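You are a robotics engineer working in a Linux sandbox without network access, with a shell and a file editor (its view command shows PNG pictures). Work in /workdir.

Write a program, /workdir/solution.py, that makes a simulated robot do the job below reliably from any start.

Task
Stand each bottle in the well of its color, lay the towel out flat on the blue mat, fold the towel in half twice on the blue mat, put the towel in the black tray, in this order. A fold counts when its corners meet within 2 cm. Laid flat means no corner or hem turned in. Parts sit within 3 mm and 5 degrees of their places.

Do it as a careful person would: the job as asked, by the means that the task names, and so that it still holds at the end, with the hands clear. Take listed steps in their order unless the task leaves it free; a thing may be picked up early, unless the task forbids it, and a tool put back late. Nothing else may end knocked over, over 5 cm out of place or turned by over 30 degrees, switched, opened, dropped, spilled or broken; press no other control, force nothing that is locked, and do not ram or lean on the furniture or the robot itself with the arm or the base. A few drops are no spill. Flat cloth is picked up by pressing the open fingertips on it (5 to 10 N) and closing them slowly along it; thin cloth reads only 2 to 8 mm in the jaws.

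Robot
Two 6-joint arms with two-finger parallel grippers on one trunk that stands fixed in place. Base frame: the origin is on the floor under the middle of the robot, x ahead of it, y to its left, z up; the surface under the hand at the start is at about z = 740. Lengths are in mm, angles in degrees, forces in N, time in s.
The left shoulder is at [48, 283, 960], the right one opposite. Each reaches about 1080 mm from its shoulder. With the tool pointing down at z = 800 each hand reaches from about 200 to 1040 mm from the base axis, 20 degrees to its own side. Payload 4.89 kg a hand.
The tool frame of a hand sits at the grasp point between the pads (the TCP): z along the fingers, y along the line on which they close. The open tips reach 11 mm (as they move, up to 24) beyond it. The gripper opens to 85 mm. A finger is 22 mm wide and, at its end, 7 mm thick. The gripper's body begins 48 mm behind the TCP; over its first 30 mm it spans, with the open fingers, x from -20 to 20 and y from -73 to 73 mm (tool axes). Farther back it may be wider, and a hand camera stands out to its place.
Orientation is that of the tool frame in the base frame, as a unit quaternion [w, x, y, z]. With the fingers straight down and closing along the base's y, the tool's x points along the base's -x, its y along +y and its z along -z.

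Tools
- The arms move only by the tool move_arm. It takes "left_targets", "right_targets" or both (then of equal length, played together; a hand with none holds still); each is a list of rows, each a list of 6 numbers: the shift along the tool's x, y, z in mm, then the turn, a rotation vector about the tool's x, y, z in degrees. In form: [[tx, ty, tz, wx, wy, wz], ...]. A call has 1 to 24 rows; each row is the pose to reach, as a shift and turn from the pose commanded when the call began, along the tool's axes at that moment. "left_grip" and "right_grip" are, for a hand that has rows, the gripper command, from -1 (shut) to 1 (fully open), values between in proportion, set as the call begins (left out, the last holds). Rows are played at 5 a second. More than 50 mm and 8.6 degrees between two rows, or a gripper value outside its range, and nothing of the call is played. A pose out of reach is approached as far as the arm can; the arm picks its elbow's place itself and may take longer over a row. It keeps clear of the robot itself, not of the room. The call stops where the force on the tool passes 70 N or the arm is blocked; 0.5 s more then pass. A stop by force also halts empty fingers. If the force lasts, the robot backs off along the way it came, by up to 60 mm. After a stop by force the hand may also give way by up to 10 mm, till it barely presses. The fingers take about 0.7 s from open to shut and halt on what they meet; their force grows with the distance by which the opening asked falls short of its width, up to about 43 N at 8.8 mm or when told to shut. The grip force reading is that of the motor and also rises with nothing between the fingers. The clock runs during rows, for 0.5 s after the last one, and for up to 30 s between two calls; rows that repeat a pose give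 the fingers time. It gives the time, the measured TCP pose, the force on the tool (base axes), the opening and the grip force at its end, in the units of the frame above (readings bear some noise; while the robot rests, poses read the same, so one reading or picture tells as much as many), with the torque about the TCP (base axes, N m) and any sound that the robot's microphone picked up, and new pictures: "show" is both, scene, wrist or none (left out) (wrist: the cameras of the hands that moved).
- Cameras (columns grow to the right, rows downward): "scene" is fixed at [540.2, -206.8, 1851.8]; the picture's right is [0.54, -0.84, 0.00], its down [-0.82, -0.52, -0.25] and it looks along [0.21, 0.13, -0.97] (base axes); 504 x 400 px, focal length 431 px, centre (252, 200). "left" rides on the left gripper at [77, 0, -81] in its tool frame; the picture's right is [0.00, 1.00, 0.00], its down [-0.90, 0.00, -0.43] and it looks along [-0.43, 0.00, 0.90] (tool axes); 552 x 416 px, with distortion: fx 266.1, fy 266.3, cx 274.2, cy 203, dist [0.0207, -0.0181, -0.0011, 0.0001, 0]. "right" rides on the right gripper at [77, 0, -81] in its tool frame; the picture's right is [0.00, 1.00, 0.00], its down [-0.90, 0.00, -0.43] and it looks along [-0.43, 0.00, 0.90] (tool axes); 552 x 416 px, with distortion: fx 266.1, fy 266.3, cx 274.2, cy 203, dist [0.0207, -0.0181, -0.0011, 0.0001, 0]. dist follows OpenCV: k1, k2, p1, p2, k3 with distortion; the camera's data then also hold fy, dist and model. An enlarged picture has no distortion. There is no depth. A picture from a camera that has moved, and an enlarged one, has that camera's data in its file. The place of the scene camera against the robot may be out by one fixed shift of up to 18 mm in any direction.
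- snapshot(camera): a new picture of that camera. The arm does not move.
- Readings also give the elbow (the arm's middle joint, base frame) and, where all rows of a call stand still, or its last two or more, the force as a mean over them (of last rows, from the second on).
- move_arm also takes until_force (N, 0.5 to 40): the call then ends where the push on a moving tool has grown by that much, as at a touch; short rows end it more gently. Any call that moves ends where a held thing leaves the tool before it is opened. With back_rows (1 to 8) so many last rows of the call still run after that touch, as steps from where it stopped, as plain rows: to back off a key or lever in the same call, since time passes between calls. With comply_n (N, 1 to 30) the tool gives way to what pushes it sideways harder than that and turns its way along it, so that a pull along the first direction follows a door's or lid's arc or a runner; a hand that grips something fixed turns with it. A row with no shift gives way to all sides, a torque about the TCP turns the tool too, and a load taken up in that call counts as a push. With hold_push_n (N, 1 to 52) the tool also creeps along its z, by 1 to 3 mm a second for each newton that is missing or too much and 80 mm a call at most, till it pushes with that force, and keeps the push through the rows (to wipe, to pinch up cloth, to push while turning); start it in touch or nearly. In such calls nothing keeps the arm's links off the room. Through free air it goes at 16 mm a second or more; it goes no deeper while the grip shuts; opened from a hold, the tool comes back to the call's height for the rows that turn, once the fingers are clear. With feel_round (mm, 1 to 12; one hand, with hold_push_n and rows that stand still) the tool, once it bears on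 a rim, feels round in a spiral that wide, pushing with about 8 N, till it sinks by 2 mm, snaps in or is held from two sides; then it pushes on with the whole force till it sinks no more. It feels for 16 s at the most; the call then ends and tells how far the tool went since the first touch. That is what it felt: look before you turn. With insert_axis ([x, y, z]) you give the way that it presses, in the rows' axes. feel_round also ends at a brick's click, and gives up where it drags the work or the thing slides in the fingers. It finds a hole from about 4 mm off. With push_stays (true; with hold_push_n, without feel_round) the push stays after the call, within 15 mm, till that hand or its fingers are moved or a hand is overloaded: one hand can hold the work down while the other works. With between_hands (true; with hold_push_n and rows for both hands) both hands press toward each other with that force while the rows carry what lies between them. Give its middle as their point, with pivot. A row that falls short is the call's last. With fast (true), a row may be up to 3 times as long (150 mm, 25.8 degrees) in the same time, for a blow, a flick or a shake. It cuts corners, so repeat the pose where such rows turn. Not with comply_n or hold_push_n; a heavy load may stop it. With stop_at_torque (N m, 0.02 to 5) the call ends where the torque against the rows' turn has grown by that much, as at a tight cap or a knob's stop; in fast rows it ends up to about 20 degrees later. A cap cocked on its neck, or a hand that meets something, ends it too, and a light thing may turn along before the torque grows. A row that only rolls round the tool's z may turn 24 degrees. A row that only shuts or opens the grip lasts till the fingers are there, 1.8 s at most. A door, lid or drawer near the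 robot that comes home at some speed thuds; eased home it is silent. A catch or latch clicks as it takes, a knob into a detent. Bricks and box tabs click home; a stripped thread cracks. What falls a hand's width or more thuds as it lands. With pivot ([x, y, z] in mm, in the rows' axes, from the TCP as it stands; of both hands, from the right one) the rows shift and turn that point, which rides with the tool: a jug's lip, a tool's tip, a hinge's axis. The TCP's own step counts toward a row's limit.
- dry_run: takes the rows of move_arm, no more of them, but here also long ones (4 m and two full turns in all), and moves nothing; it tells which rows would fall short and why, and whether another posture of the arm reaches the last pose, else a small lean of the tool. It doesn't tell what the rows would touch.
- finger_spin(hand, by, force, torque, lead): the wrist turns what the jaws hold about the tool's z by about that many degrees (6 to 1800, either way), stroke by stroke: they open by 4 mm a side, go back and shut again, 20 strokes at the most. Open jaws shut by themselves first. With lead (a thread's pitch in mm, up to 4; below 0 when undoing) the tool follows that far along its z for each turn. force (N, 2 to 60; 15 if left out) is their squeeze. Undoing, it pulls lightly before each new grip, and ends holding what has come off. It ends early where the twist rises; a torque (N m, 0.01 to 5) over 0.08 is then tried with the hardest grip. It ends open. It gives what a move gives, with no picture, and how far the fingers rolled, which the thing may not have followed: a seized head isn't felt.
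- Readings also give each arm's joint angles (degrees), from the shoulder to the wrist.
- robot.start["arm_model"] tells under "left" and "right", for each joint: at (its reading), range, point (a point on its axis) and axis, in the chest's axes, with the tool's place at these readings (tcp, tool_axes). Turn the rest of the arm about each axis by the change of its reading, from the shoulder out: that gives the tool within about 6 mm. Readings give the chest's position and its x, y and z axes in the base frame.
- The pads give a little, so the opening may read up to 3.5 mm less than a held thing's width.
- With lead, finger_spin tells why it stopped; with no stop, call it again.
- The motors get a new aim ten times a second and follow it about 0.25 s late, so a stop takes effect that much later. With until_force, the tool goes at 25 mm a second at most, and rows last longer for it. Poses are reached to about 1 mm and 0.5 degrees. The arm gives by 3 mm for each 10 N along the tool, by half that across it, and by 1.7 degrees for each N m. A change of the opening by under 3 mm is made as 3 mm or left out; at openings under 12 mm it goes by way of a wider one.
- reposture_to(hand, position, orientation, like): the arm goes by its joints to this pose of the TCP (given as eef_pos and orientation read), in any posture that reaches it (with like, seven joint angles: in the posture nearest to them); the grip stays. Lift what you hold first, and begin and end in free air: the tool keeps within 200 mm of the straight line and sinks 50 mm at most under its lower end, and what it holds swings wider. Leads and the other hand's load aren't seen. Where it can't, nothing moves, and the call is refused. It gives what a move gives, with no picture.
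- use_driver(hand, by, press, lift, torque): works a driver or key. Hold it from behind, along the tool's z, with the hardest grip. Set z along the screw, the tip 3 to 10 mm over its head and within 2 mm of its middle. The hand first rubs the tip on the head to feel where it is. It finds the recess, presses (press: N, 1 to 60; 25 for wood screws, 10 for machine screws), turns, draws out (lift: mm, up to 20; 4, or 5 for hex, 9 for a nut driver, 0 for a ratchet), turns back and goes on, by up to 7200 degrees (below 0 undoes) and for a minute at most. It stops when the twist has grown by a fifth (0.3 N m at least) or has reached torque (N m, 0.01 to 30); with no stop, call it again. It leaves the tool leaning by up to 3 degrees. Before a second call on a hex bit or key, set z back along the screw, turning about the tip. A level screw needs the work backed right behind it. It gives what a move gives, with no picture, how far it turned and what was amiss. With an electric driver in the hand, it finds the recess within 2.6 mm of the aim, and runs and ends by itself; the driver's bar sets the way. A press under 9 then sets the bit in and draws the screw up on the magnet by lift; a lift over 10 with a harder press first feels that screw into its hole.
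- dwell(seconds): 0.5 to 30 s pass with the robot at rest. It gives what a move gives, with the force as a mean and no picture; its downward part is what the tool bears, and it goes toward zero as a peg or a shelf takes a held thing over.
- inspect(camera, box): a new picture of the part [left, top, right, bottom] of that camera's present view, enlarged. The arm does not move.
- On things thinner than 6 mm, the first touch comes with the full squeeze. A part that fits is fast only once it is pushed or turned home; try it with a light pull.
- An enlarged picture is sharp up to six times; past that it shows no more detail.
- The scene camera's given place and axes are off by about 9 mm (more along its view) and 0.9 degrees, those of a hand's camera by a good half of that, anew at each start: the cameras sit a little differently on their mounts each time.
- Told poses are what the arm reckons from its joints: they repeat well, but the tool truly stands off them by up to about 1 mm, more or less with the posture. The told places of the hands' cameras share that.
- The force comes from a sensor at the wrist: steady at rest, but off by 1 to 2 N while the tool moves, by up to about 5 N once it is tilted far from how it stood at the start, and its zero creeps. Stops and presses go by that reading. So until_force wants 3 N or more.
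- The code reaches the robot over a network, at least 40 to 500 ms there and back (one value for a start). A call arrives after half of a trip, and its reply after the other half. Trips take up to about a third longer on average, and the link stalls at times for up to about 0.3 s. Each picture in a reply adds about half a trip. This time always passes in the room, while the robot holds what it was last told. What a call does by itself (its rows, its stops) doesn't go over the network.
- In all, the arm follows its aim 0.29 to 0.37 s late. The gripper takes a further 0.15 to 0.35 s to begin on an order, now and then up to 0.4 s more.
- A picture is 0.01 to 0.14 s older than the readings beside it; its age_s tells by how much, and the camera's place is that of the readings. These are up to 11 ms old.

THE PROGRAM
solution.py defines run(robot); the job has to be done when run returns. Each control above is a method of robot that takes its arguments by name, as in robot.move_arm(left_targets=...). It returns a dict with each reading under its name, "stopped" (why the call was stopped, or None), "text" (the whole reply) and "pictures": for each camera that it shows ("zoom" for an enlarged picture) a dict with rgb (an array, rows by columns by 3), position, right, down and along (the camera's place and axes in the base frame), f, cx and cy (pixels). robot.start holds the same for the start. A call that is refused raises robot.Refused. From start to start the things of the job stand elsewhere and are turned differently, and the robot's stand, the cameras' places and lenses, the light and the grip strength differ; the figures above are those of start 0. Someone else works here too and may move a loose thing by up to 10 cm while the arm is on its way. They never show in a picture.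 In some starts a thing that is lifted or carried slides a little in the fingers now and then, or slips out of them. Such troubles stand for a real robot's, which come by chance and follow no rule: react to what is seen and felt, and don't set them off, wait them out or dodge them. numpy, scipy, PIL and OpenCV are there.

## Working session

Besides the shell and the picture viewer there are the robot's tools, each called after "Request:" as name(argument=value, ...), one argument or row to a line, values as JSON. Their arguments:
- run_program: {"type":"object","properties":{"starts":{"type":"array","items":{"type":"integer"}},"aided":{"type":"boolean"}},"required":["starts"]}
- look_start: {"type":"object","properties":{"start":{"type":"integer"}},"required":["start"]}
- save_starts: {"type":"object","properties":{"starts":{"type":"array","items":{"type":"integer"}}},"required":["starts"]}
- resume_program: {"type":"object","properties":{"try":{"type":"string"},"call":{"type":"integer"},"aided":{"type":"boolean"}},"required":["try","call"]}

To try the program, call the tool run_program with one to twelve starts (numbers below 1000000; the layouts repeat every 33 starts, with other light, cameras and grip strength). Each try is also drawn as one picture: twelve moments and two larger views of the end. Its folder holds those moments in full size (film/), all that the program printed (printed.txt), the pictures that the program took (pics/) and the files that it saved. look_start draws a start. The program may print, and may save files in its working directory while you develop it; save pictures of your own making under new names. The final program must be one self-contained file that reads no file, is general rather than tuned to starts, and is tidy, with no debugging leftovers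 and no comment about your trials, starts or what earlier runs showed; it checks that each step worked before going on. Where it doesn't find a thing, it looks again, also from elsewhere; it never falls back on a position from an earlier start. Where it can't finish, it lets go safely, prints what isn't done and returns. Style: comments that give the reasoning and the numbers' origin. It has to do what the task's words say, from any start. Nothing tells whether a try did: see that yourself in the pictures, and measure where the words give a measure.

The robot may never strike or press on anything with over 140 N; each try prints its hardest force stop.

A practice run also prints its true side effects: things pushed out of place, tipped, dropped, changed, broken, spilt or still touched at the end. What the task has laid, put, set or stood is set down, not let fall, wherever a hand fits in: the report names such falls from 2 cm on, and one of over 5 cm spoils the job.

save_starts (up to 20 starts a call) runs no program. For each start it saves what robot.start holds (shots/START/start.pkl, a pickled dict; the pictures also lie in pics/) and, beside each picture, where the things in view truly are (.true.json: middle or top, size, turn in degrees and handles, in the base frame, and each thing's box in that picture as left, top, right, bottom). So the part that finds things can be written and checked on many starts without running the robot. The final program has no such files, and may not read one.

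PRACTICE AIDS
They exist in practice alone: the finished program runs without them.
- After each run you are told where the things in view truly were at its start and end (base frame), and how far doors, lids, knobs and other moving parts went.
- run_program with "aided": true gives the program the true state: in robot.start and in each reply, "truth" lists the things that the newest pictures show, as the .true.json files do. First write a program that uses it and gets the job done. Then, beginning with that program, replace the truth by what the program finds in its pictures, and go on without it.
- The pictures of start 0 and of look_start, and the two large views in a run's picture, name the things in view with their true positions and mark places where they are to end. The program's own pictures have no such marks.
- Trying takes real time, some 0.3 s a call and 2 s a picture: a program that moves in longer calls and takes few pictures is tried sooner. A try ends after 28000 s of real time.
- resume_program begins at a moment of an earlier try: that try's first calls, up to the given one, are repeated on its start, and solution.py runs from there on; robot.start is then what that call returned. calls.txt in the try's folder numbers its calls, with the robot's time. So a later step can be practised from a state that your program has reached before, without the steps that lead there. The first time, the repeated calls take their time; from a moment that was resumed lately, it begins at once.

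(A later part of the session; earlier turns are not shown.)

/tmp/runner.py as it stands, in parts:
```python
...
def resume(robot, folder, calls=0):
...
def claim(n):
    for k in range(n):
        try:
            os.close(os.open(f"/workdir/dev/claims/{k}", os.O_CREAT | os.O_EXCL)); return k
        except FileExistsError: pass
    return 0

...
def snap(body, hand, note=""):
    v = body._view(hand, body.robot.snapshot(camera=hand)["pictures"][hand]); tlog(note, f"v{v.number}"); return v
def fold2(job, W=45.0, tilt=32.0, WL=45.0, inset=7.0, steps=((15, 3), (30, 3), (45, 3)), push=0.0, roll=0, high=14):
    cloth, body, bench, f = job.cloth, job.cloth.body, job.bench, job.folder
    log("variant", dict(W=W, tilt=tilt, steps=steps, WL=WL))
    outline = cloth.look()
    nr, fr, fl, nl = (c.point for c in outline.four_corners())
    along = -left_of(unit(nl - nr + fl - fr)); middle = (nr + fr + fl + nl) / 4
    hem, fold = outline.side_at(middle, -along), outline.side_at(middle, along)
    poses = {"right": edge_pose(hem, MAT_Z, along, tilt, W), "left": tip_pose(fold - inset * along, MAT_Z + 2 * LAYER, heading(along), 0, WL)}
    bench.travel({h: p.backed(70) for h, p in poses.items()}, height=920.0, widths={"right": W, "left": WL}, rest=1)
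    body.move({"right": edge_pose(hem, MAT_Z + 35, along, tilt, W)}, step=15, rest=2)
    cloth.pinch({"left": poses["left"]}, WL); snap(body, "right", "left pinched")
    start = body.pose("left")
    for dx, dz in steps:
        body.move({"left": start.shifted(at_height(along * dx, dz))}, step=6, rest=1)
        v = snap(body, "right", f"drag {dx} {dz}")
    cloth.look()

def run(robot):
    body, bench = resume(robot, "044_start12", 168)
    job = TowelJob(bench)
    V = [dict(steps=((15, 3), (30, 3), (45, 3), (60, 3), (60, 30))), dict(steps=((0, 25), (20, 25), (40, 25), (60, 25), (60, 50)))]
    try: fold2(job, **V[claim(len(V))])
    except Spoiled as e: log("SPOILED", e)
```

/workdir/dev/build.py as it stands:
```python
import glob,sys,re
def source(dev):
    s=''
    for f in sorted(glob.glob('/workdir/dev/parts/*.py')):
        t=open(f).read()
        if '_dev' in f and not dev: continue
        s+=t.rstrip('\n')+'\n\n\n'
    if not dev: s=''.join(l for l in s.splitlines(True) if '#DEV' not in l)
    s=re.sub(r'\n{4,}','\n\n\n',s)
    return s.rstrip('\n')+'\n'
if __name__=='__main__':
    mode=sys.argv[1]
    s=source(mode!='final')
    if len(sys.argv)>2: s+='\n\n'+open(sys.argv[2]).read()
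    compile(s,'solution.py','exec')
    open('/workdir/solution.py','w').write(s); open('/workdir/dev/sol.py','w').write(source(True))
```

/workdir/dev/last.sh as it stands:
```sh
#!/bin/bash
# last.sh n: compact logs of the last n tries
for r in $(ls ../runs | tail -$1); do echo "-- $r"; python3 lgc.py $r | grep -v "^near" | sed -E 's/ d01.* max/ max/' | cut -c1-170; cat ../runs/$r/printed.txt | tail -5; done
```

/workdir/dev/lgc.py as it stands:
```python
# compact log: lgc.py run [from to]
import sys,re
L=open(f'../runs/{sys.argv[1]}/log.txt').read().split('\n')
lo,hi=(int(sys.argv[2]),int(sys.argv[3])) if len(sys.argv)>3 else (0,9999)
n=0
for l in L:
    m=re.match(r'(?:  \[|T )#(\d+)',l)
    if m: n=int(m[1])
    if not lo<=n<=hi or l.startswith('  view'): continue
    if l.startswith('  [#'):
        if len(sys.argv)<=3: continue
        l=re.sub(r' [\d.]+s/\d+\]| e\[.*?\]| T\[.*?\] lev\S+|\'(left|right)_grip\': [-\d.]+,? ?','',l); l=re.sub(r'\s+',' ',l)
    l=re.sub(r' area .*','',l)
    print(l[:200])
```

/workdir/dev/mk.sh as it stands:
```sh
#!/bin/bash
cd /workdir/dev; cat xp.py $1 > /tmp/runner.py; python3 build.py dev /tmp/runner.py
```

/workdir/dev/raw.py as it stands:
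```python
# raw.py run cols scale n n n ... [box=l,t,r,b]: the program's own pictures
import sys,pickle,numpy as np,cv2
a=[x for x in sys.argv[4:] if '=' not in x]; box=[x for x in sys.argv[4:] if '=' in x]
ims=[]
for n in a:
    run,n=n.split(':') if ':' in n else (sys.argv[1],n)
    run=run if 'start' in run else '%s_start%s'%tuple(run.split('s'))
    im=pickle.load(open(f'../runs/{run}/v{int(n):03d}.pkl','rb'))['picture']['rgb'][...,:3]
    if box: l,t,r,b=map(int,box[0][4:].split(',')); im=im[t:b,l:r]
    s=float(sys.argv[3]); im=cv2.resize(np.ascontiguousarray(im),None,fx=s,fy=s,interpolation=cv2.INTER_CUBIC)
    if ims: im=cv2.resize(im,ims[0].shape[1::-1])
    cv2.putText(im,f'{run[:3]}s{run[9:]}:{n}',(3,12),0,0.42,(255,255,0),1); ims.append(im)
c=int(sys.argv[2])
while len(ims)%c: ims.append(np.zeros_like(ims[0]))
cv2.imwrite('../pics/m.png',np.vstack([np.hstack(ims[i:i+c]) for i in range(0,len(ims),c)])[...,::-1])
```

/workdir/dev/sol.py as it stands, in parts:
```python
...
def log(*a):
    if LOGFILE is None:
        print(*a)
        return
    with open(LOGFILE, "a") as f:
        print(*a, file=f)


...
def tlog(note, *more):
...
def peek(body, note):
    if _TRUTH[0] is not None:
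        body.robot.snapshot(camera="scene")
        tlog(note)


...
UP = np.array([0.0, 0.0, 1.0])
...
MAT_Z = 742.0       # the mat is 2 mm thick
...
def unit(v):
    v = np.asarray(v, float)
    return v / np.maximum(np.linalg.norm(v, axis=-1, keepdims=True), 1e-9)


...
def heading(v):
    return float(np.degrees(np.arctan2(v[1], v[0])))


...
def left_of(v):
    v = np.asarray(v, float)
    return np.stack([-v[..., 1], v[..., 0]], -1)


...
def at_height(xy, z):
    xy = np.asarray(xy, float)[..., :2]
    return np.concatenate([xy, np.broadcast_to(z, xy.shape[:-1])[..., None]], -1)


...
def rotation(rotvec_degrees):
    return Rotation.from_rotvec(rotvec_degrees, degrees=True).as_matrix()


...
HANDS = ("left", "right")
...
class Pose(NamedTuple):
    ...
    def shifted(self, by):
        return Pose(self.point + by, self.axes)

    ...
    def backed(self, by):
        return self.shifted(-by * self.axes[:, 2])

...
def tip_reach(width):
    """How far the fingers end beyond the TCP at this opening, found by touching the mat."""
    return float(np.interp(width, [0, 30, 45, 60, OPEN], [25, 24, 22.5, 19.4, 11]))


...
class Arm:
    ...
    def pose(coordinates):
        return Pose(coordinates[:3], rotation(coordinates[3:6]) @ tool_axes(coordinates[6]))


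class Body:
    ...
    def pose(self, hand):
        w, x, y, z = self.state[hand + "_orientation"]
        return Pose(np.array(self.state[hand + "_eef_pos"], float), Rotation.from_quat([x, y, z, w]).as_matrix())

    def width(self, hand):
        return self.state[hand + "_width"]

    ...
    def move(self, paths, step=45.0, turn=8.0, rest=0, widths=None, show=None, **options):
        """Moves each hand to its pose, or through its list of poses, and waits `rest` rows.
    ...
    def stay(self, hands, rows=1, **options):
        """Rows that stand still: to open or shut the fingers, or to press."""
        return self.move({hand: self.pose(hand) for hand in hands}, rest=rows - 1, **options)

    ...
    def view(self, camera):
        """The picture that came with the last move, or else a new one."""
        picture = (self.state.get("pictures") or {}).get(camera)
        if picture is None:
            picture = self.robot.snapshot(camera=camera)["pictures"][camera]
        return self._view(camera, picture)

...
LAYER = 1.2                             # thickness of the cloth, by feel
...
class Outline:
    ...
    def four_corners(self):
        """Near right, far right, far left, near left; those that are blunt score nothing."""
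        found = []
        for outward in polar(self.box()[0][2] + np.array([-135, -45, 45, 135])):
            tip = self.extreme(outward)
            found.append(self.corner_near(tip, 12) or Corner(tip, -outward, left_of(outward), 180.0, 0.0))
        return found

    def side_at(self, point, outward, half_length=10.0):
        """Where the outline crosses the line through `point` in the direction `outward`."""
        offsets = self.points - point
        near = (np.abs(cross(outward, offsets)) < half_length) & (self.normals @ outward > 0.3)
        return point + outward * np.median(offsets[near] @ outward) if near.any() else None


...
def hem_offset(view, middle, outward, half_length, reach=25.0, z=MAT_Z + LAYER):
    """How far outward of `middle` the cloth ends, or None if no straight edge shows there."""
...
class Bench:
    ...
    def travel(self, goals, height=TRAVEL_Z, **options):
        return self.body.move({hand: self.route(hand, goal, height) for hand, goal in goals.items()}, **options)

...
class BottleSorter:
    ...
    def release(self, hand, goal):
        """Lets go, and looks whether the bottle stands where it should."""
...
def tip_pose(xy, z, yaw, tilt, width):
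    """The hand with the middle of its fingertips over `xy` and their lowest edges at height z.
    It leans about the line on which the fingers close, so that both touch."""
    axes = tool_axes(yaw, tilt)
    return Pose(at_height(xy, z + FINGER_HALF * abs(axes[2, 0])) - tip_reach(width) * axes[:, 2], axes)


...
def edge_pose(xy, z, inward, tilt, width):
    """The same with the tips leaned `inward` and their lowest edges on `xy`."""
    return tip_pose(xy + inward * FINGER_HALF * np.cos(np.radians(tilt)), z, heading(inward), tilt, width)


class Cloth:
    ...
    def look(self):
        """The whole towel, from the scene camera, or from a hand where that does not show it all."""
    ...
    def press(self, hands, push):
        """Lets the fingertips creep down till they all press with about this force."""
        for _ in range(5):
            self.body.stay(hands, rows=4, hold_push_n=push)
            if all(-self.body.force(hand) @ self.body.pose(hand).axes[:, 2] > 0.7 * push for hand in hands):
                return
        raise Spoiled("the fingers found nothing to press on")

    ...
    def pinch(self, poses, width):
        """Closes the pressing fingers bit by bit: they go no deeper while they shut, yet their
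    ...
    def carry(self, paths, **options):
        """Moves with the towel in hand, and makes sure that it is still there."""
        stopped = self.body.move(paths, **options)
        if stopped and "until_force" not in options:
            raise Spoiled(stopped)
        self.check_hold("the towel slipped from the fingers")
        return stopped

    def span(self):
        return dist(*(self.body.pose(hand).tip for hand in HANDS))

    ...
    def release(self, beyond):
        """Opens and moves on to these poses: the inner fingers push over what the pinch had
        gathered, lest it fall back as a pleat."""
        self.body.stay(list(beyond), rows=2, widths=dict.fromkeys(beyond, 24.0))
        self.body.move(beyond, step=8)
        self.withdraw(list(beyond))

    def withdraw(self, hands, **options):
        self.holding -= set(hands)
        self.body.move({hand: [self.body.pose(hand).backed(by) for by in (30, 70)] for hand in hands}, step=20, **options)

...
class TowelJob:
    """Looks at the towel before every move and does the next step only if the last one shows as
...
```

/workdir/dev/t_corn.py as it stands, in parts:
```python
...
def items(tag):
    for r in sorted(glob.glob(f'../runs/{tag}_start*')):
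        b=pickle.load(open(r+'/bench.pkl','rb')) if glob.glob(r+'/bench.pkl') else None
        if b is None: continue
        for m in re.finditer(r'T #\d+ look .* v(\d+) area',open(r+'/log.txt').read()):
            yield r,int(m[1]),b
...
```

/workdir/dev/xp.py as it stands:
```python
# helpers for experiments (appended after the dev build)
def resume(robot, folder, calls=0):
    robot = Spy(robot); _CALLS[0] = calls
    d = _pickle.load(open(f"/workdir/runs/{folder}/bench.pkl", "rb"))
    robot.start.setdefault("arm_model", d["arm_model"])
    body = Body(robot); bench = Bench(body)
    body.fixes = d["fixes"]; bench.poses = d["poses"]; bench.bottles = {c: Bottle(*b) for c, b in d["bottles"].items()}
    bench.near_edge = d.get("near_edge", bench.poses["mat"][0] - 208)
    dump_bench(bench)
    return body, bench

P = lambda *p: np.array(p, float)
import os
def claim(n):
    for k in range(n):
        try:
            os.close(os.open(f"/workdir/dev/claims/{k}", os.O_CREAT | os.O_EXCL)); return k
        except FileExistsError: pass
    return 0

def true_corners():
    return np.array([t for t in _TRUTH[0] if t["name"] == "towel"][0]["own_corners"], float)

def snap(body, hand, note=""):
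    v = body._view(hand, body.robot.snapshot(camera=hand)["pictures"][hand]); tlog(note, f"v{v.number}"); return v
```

View /workdir/runs/048_start12/film.png

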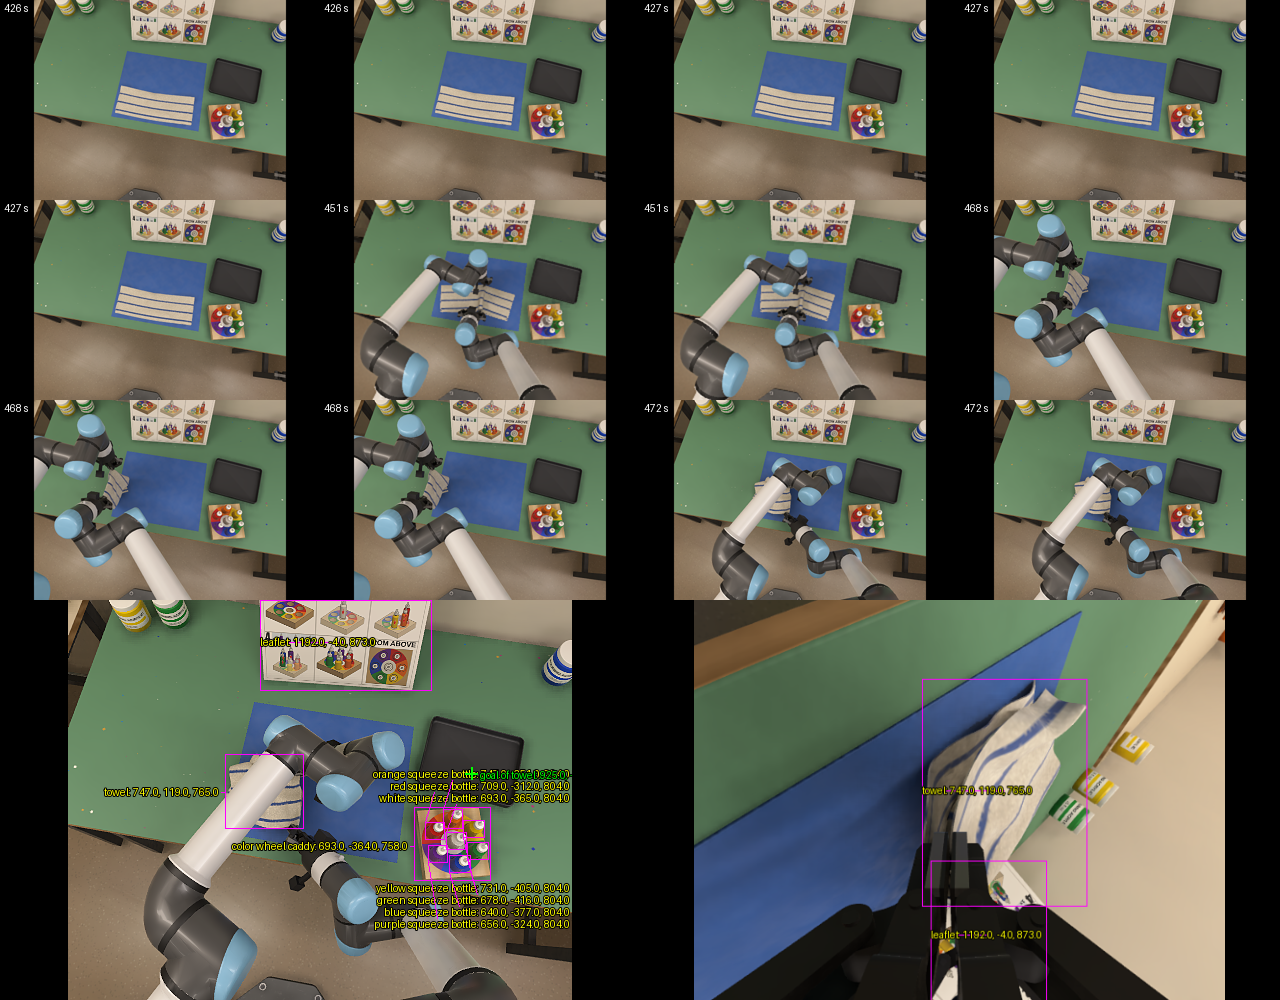

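```bash
cd /workdir/dev; cat > r2.py <<'E'
def fold2(job, W=45.0, tilt=32.0, WL=45.0, inset=7.0, up=8.0, roll=0, high=14, aim=1.5, end=130):
    cloth, body, bench, f = job.cloth, job.cloth.body, job.bench, job.folder
    log("variant", dict(W=W, tilt=tilt, WL=WL, up=up, roll=roll, high=high))
    outline = cloth.look()
    nr, fr, fl, nl = (c.point for c in outline.four_corners())
    along = -left_of(unit(nl - nr + fl - fr)); middle = (nr + fr + fl + nl) / 4
    hem, fold = outline.side_at(middle, -along), outline.side_at(middle, along)
    poses = {"right": edge_pose(hem, MAT_Z, along, tilt, W), "left": tip_pose(fold - inset * along, MAT_Z + 2 * LAYER, heading(along), 0, WL)}
    bench.travel({h: p.backed(70) for h, p in poses.items()}, height=920.0, widths={"right": W, "left": WL}, rest=1)
    cloth.pinch({"left": poses["left"]}, WL)
    body.move({"left": body.pose("left").shifted(up * UP), "right": edge_pose(hem, MAT_Z + 30, along, tilt, W)}, step=15, rest=2, show="wrist")
    e = hem_offset(body.view("right"), hem, -along, 20); tlog("left pinched", e)
    hem = hem - e * along
    body.move({"right": [edge_pose(hem + aim * along, MAT_Z + LAYER / 2, along, tilt, W).backed(b) for b in (15, 2)]}, step=10, rest=1)
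    cloth.press(["right"], 8.0); snap(body, "right", "touch")
    cloth.holding |= set(HANDS)
    for k in np.linspace(1, 0, int(np.ceil(W / 14)) + 1)[1:]:
        body.stay(["right"], hold_push_n=8.0, widths={"right": W * k})
    snap(body, "right", "pinched"); log("widths", body.width("left"), body.width("right"), "span", cloth.span())
    now = {h: body.pose(h) for h in HANDS}
    mid = np.mean([p.tip for p in now.values()], 0); square = rotation(-heading(along) * UP)
    def at(h, station, r):
        axes = rotation([-r, 0, 0]) @ square @ now[h].axes
        return Pose(station + at_height(square @ (now[h].tip - mid), 0.0) - tip_reach(0) * axes[:, 2], axes)
    st = lambda y, z: at_height(cloth.mat + [-85, end - y], MAT_Z + z)
    way = lambda *s: {h: [at(h, p, r) for p, r in s] for h in HANDS}
    cloth.carry(way((at_height(mid, MAT_Z + 110), 0), (st(235, 215), 0)), step=22, rest=4)
    snap(body, "right", "hanging")
    cloth.carry(way((st(222, 170), 0), (st(110, 75 + (high - 14) / 2), roll * 0.6), (st(45, 14 + high), roll), (st(0, high), roll)), step=16, rest=1)
    snap(body, "right", "down")
    if roll:
        body.stay(HANDS, rows=2, widths=dict.fromkeys(HANDS, 20.0)); peek(body, "opened")
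        cloth.withdraw(HANDS)
    else:
        cloth.release({h: p[0] for h, p in way((st(-30, 14), 0)).items()})
    cloth.look()

def run(robot):
    body, bench = resume(robot, "044_start12", 168)
    job = TowelJob(bench)
    V = [dict(), dict(roll=50, high=24)]
    try: fold2(job, **V[claim(len(V))])
    except Spoiled as e: log("SPOILED", e)
E
rm -f claims/*; ./mk.sh r2.py
```

```text
(no output)
```

Request:
resume_program(
  try="044_start12",
  call=168,
  aided=true,
)

```text
start 12: the program ran to its end; ended at 463 s after 19 calls; force stops 0; side effects: drop towel is still touched; picture: runs/051_start12/film.png
truly, at the start (base frame, mm): color wheel caddy middle [693.0, -364.0, 758.0], turned 13.0 degrees; white squeeze bottle middle [786.0, 2.0, 798.0], turned 166.0 degrees; red squeeze bottle middle [925.0, 39.0, 798.0], turned 22.0 degrees; orange squeeze bottle middle [830.0, -162.0, 798.0], turned 179.0 degrees; yellow squeeze bottle middle [913.0, -148.0, 798.0], turned 59.0 degrees; green squeeze bottle middle [679.0, 35.0, 798.0], turned 78.0 degrees; blue squeeze bottle middle [773.0, -81.0, 798.0], turned 124.0 degrees; purple squeeze bottle middle [910.0, -52.0, 798.0], turned -178.0 degrees; towel middle [826.0, 359.0, 760.0], its own corners [[809.0, 337.0, 753.0], [912.0, 256.0, 758.0], [873.0, 362.0, 758.0], [728.0, 466.0, 741.0]], 27% lying open; blue mat top [815.0, -15.0, 742.0], turned -90.0 degrees; linen tray top [925.0, -398.0, 744.0], turned -96.0 degrees; black tray middle [925.0, -398.0, 752.0], turned -96.0 degrees
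truly, at the end (base frame, mm): color wheel caddy middle [693.0, -364.0, 758.0], turned 13.0 degrees; white squeeze bottle middle [693.0, -365.0, 804.0], turned 166.0 degrees; red squeeze bottle middle [709.0, -312.0, 804.0], turned 92.0 degrees; orange squeeze bottle middle [747.0, -351.0, 804.0], turned -161.0 degrees; yellow squeeze bottle middle [731.0, -405.0, 804.0], turned 59.0 degrees; green squeeze bottle middle [678.0, -416.0, 804.0], turned 62.0 degrees; blue squeeze bottle middle [640.0, -377.0, 804.0], turned 134.0 degrees; purple squeeze bottle middle [656.0, -324.0, 804.0], turned 147.0 degrees; towel middle [750.0, -96.0, 837.0], its own corners [[658.0, -124.0, 758.0], [687.0, -113.0, 743.0], [774.0, -57.0, 743.0], [653.0, -117.0, 796.0]], 12% lying open; blue mat top [815.0, -15.0, 742.0], turned -90.0 degrees; linen tray top [925.0, -398.0, 744.0], turned -96.0 degrees; black tray middle [925.0, -398.0, 752.0], turned -96.0 degrees; leaflet middle [1192.0, -4.0, 873.0], turned -85.0 degrees
```

Request:
resume_program(
  try="044_start12",
  call=168,
  aided=true,
)

```text
start 12: the program ran to its end; ended at 463 s after 19 calls; force stops 0; side effects: drop towel is still touched; picture: runs/052_start12/film.png
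truly, at the start (base frame, mm): color wheel caddy middle [693.0, -364.0, 758.0], turned 13.0 degrees; white squeeze bottle middle [786.0, 2.0, 798.0], turned 166.0 degrees; red squeeze bottle middle [925.0, 39.0, 798.0], turned 22.0 degrees; orange squeeze bottle middle [830.0, -162.0, 798.0], turned 179.0 degrees; yellow squeeze bottle middle [913.0, -148.0, 798.0], turned 59.0 degrees; green squeeze bottle middle [679.0, 35.0, 798.0], turned 78.0 degrees; blue squeeze bottle middle [773.0, -81.0, 798.0], turned 124.0 degrees; purple squeeze bottle middle [910.0, -52.0, 798.0], turned -178.0 degrees; towel middle [826.0, 359.0, 760.0], its own corners [[809.0, 337.0, 753.0], [912.0, 256.0, 758.0], [873.0, 362.0, 758.0], [728.0, 466.0, 741.0]], 27% lying open; blue mat top [815.0, -15.0, 742.0], turned -90.0 degrees; linen tray top [925.0, -398.0, 744.0], turned -96.0 degrees; black tray middle [925.0, -398.0, 752.0], turned -96.0 degrees
truly, at the end (base frame, mm): color wheel caddy middle [693.0, -364.0, 758.0], turned 13.0 degrees; white squeeze bottle middle [693.0, -365.0, 804.0], turned 166.0 degrees; red squeeze bottle middle [709.0, -312.0, 804.0], turned 92.0 degrees; orange squeeze bottle middle [747.0, -351.0, 804.0], turned -161.0 degrees; yellow squeeze bottle middle [731.0, -405.0, 804.0], turned 59.0 degrees; green squeeze bottle middle [678.0, -416.0, 804.0], turned 62.0 degrees; blue squeeze bottle middle [640.0, -377.0, 804.0], turned 134.0 degrees; purple squeeze bottle middle [656.0, -324.0, 804.0], turned 147.0 degrees; towel middle [743.0, -96.0, 835.0], its own corners [[664.0, -105.0, 759.0], [688.0, -124.0, 743.0], [695.0, -56.0, 743.0], [668.0, -97.0, 759.0]], 11% lying open; blue mat top [815.0, -15.0, 742.0], turned -90.0 degrees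; linen tray top [925.0, -398.0, 744.0], turned -96.0 degrees; black tray middle [925.0, -398.0, 752.0], turned -96.0 degrees; leaflet middle [1192.0, -4.0, 873.0], turned -85.0 degrees
```

```bash
cd /workdir/dev; ./last.sh 2;  python3 raw.py 051s12 5 0.62 4 5 6 7 9 052s12:4 052s12:5 052s12:6 052s12:7 052s12:9
```

```text
-- 051_start12
variant {'W': 45.0, 'tilt': 32.0, 'WL': 45.0, 'up': 8.0, 'roll': 0, 'high': 14}
T #170 look [[649, -198, 747], [652, -201, 743], [651, 194, 743], [646, 193, 744]] 0.51 755.0 max 395 v2
T #178 left pinched [[660, -192, 747], [659, -200, 743], [658, 192, 743], [656, 182, 745]] 0.48 764.0 max 392 -4.5
T #181 touch [[660, -192, 747], [659, -200, 743], [658, 192, 743], [656, 182, 745]] 0.48 765.0 max 392 v4
T #186 pinched [[644, -171, 746], [650, -187, 743], [649, 181, 743], [639, 158, 745]] 0.46 763.0 max 368 v5
widths 2.1 3.7 span 120.37018939357273
SPOILED out of reach

-- 052_start12
variant {'W': 45.0, 'tilt': 32.0, 'WL': 45.0, 'up': 8.0, 'roll': 50, 'high': 24}
T #170 look [[649, -198, 747], [652, -201, 743], [651, 194, 743], [646, 193, 744]] 0.51 755.0 max 395 v2
T #178 left pinched [[659, -191, 747], [658, -201, 743], [658, 191, 743], [656, 182, 745]] 0.48 765.0 max 392 -4.0
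T #181 touch [[659, -191, 747], [658, -201, 743], [658, 191, 743], [656, 182, 745]] 0.48 765.0 max 392 v4
T #186 pinched [[645, -174, 746], [650, -188, 743], [649, 180, 743], [644, 169, 745]] 0.47 766.0 max 368 v5
widths 2.1 3.2 span 123.1554905712656
SPOILED out of reach
Traceback (most recent call last):
  File "/workdir/dev/raw.py", line 8, in <module>
    im=pickle.load(open(f'../runs/{run}/v{int(n):03d}.pkl','rb'))['picture']['rgb'][...,:3]
                   ~~~~^^^^^^^^^^^^^^^^^^^^^^^^^^^^^^^^^^^^^^^^^
FileNotFoundError: [Errno 2] No such file or directory: '../runs/051_start12/v006.pkl'
```

View /workdir/pics/m.png

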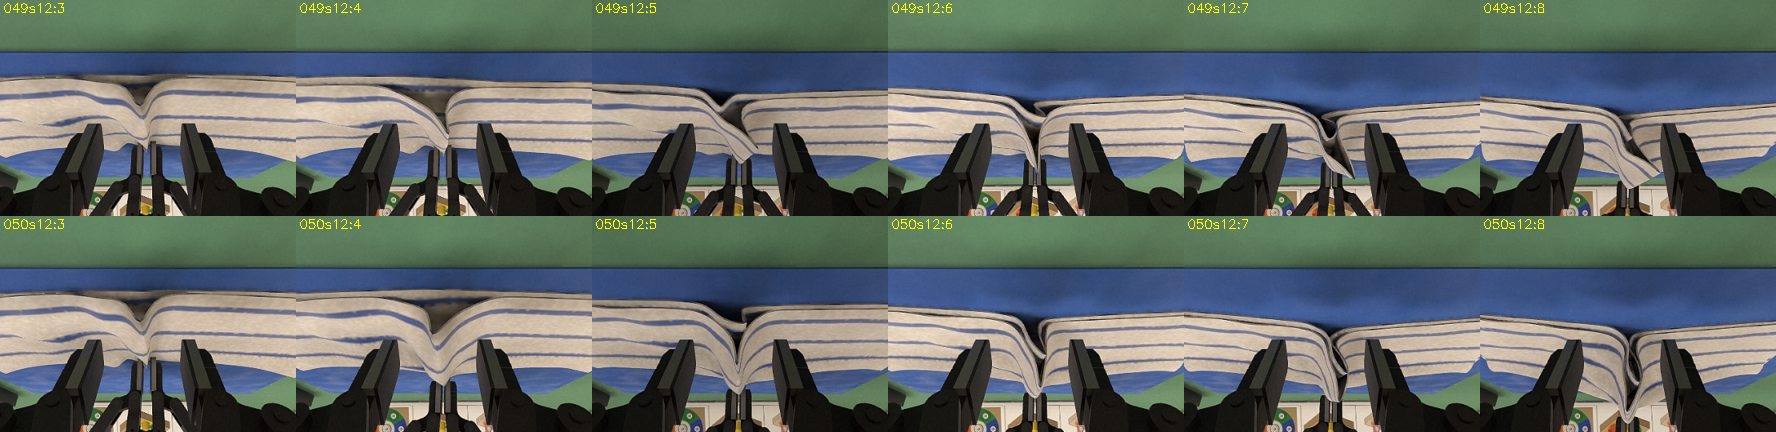

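```bash
cd /workdir/dev; ls; wc -l parts/*; cat parts/80_fold.py
```

```text
__pycache__
bseq.py
build.py
cal.pkl
claims
col.py
col2.py
crop.py
dbg.py
dr.py
f1.py
f2.py
fake.py
gather.py
land_stats.py
last.sh
lg.sh
lgc.py
lib0.py
mk.sh
mont.py
old
parts
pinches.py
r1.py
r2.py
r_all.py
r_bottles.py
r_fold2.py
r_land.py
r_tray_cross.py
raw.py
rect.py
seq.py
show.sh
sol.py
st.py
t2.py
t3.py
t_cal.py
t_col.py
t_corn.py
t_fake.py
t_out.py
views.py
vv.py
xp.py
     7 parts/00_head.py
   111 parts/05_dev.py
   327 parts/10_vision.py
   211 parts/20_motion.py
   118 parts/30_bottle_vision.py
   180 parts/35_cloth_vision.py
   239 parts/40_bench.py
   265 parts/50_bottles.py
   219 parts/60_cloth.py
   166 parts/70_spread.py
    95 parts/75_hem.py
   174 parts/80_fold.py
    75 parts/90_run.py
  2187 total
# ---------------------------------------------------------------- the second fold, and the tray

class Folder:
    """The halved towel is pinched up at both ends of its middle line and lifted, so that its two
    ends hang side by side, and is then laid down like a sheet. Its corners are never touched."""

    WIDTH = 45.0
    HEM_TILT = 32.0     # at 18 degrees or less the fingers only catch the upper of two hems
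    STRIP = 9.0         # of the lower hem must lie bare for the fingers' edges

    def __init__(self, cloth):
        self.cloth, self.bench, self.body = cloth, cloth.bench, cloth.body

    # ---- judging

    @staticmethod
    def measures(outline, size, under, over):
        """Whether the outline is a full rectangle of about this size. Halves whose corners miss
        each other by 20 mm make it 10 mm longer across the fold, or 20 mm longer along it."""
        excess = outline.extents() - size
        log("measures", excess.min(0), np.median(excess, 0), excess.max(0), round(outline.area / np.prod(size), 3))  #DEV
        return bool((excess > -np.array(under)).all() and (excess < over).all() and outline.area > 0.88 * np.prod(size))

    def is_half(self, outline):
        return self.measures(outline, TOWEL_SIZE / [2, 1], (12, 16), (10, 14))

    def is_quarter(self, outline):
        return self.measures(outline, TOWEL_SIZE / 2, (16, 20), (20, 14))

    def confirm(self, hand, corners):
        """Makes sure, just before the fingers go down, that nobody has moved the towel."""
        outline = self.cloth.outline(self.body.view(hand), corners, 100)
        gaps = [np.linalg.norm(outline.points - corner, axis=1).min() if outline else np.inf for corner in corners]
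        log("confirm", np.array(gaps))  #DEV
        if max(gaps) > 10:
            raise Spoiled("the towel has been moved")

    # ---- second fold

    def course(self, poses, turn, stations):
        """The hands' ways when they turn the line between them back by `turn` and carry its middle
        through the stations. Where one falls short it swings about that line, which runs along x.
        Returns the ways with the largest swing, or None."""
        middle = np.mean([pose.tip for pose in poses.values()], axis=0)
        square = rotation(-turn * UP)
        paths, largest = {hand: [] for hand in poses}, 0
        for (hand, pose), station in itertools.product(poses.items(), stations):
            tip = station + at_height(square @ (pose.tip - middle), 0.0)
            for swing in sorted(range(-45, 46, 5), key=abs):
                axes = rotation([swing, 0, 0]) @ square @ pose.axes
                step = Pose(tip - tip_reach(0) * axes[:, 2], axes)
                if self.body.arms[hand].reaches(step):
                    break
            else:
                return None
            paths[hand].append(step)
            largest = max(largest, abs(swing))
        return paths, largest

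    def plan_second(self, hem, fold):
        """The right hand takes the two hems, the left one the first fold. Returns their poses and
        the stations of the lay: 176 mm hang down, and a draw of 235 mm pulls the lower end taut."""
        along, plans = unit(fold - hem), []
        for tilt, end in itertools.product((0, 10), (-40, -80, 0, 35)):
            poses = {"right": edge_pose(hem, MAT_Z, along, self.HEM_TILT, self.WIDTH),
                     "left": tip_pose(fold - 7 * along, MAT_Z + 2 * LAYER, heading(along), tilt, self.WIDTH)}
            stations = [at_height((hem + fold) / 2, MAT_Z + 110)] + [
                at_height(self.cloth.mat + [-85, end + y], MAT_Z + z)
                for y, z in ((235, 215), (222, 170), (110, 75), (45, 28), (0, 14), (-30, 14))]
            course = self.course(poses, heading(along), stations)
            if course and all(self.cloth.fits(hand, pose, self.WIDTH) > 5 for hand, pose in poses.items()):
                plans.append((course[1] + 2 * tilt + abs(end + 40) / 10, poses, stations))
        log("fold plan", [round(p[0]) for p in plans])  #DEV
        if not plans:
            raise Spoiled("the middle line is out of reach")
        return min(plans, key=lambda plan: plan[0])[1:]

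    def bare_strip(self, hem, along):
        """Strokes the upper layer back till a strip of the lower hem lies bare, so that the edges
        of the fingers land on the lower layer and gather both. Returns the middle of that hem."""
        hover = edge_pose(hem, MAT_Z + 25, along, self.HEM_TILT, self.WIDTH)
        for _ in range(5):
            self.body.move({"right": hover}, step=15, rest=2, show="wrist")
            view = self.body.view("right")
            offset = hem_offset(view, hem, -along, 35)
            if offset is None:
                break
            hem = hem - offset * along
            strips = [ledge(view, hem + side * left_of(along) * self.WIDTH / 2, -along, 7) for side in (-1, 1)]
            tlog("strip", offset, strips)  #DEV
            if min(strips) > self.STRIP - 2:
                return hem
            pose = edge_pose(hem + (max(strips) + 5) * along, MAT_Z + 2 * LAYER, along, self.HEM_TILT, self.WIDTH)
            self.cloth.wipe({"right": (pose, (self.STRIP - min(strips) + 2) * along)}, 5.0)
        raise Spoiled("the lower hem would not show")

    def fold(self, outline):
        near_right, far_right, far_left, near_left = (corner.point for corner in outline.four_corners())
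        hem, fold = (near_right + near_left) / 2, (far_right + far_left) / 2
        along = -left_of(unit(near_left - near_right + far_left - far_right))
        middle = (hem + fold) / 2
        hem, fold = outline.side_at(middle, -along), outline.side_at(middle, along)
        poses, stations = self.plan_second(hem, fold)
        self.cloth.approach(poses, self.WIDTH)
        self.confirm("right", [hem + side * 100 * left_of(along) for side in (-1, 1)])
        hem = self.bare_strip(hem, along)
        poses["right"] = edge_pose(hem + along, MAT_Z + LAYER / 2, along, self.HEM_TILT, self.WIDTH)
        self.cloth.pinch(poses, self.WIDTH)
        peek(self.body, "pinched")  #DEV
        course = self.course({hand: self.body.pose(hand) for hand in HANDS}, heading(along), stations)
        if course is None:
            raise Spoiled("the fold is out of reach")
        self.cloth.carry({hand: path[:2] for hand, path in course[0].items()}, step=22, rest=4)
        peek(self.body, "hanging")  #DEV
        self.cloth.carry({hand: path[2:-1] for hand, path in course[0].items()}, step=16, rest=1)
        peek(self.body, "down")  #DEV
        self.cloth.release({hand: path[-1] for hand, path in course[0].items()})

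    # ---- the tray

    def scoop(self, outline):
        """Takes the middle of the second fold, which joins all four layers. The hand leans by 12
        degrees so that its outer finger slides on the mat, and follows the closing fingers so
        that the inner one stays put: if it moved, it would drag the top layer along."""
        pose, _ = outline.box()
        inward, width = polar(pose[2] + 90), 36.0
        fold = outline.side_at(pose[:2], -inward, 20)
        axes = tool_axes(pose[2], 12, pose[2] + 90)
        slope = abs(axes[2, 1])
        grip = Pose(at_height(fold + (width / 2 - 8) * inward, MAT_Z + (width / 2 + 7) * slope) - tip_reach(width) * axes[:, 2], axes)
        self.cloth.approach({"right": grip}, width)
        self.confirm("right", [fold + side * 50 * left_of(inward) for side in (-1, 1)])
        self.cloth.touch({"right": grip}, 3.0)
        self.cloth.holding.add("right")
        start = self.body.pose("right")
        for opening in np.linspace(width, 0, 4)[1:]:
            half = (width - max(opening, 4)) / 2
            self.body.move({"right": start.shifted(at_height(half * inward, 0.8 - half * slope))}, rest=1, widths={"right": opening})
        peek(self.body, "scooped")  #DEV
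        self.cloth.check_hold("the fingers closed on nothing")

    def over_tray(self, along, z):
        """The right hand over the tray's long middle line, leaned forward as far as reach wants it."""
        arm, tray = self.body.arms["right"], self.bench.poses["tray"]
        turn = wrap(tray[2], 180)
        tip = at_height(tray[:2] + along * polar(turn + 90), z)
        for tilt in range(0, 45, 3):
            axes = tool_axes(turn, tilt)
            pose = Pose(tip - tip_reach(0) * axes[:, 2], axes)
            if arm.reaches(pose):
                break
        return arm.nearest(pose)

    def put_in_tray(self, outline):
        """The packet is hung beside the tray's left wall and drawn in over it, which pulls all its
        layers taut again. 183 mm hang down, and the tray's floor is 225 mm long."""
        self.scoop(outline)
        here = self.body.pose("right")
        lift = [here.shifted(np.array(shift, float)) for shift in ((0, 0, 25), (0, 50, 120), (0, 90, 210))]
        self.cloth.carry({"right": lift + [self.over_tray(150, TRAY_RIM_Z + 200)]}, step=22, rest=3, show="wrist")
        self.bench.check_tray(self.body.view("right"))
        peek(self.body, "over the tray")  #DEV
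        self.cloth.carry({"right": [self.over_tray(along, z) for along, z in (
            (150, TRAY_RIM_Z + 190), (135, TRAY_RIM_Z + 140), (40, TRAY_RIM_Z + 55), (-35, TRAY_FLOOR_Z + 28), (-78, TRAY_FLOOR_Z + 16))]},
            step=14, rest=1)
        peek(self.body, "in the tray")  #DEV
        self.cloth.release({"right": self.over_tray(-88, TRAY_FLOOR_Z + 16)})

    def is_in_tray(self):
        tray = self.bench.poses["tray"]
        view = self.bench.look_from({"right": (tray[0] - 20, tray[1], 960, 0)})["right"]
        outline = self.cloth.outline(view, tray[:2], 220, z=TRAY_FLOOR_Z + 8)
        noted(outline)  #DEV
        return bool(outline) and self.measures(outline, TOWEL_SIZE / 2, (25, 30), (25, 22)) and self.bench.inside("tray", TRAY_SIZE, outline.points, 6).all()
```

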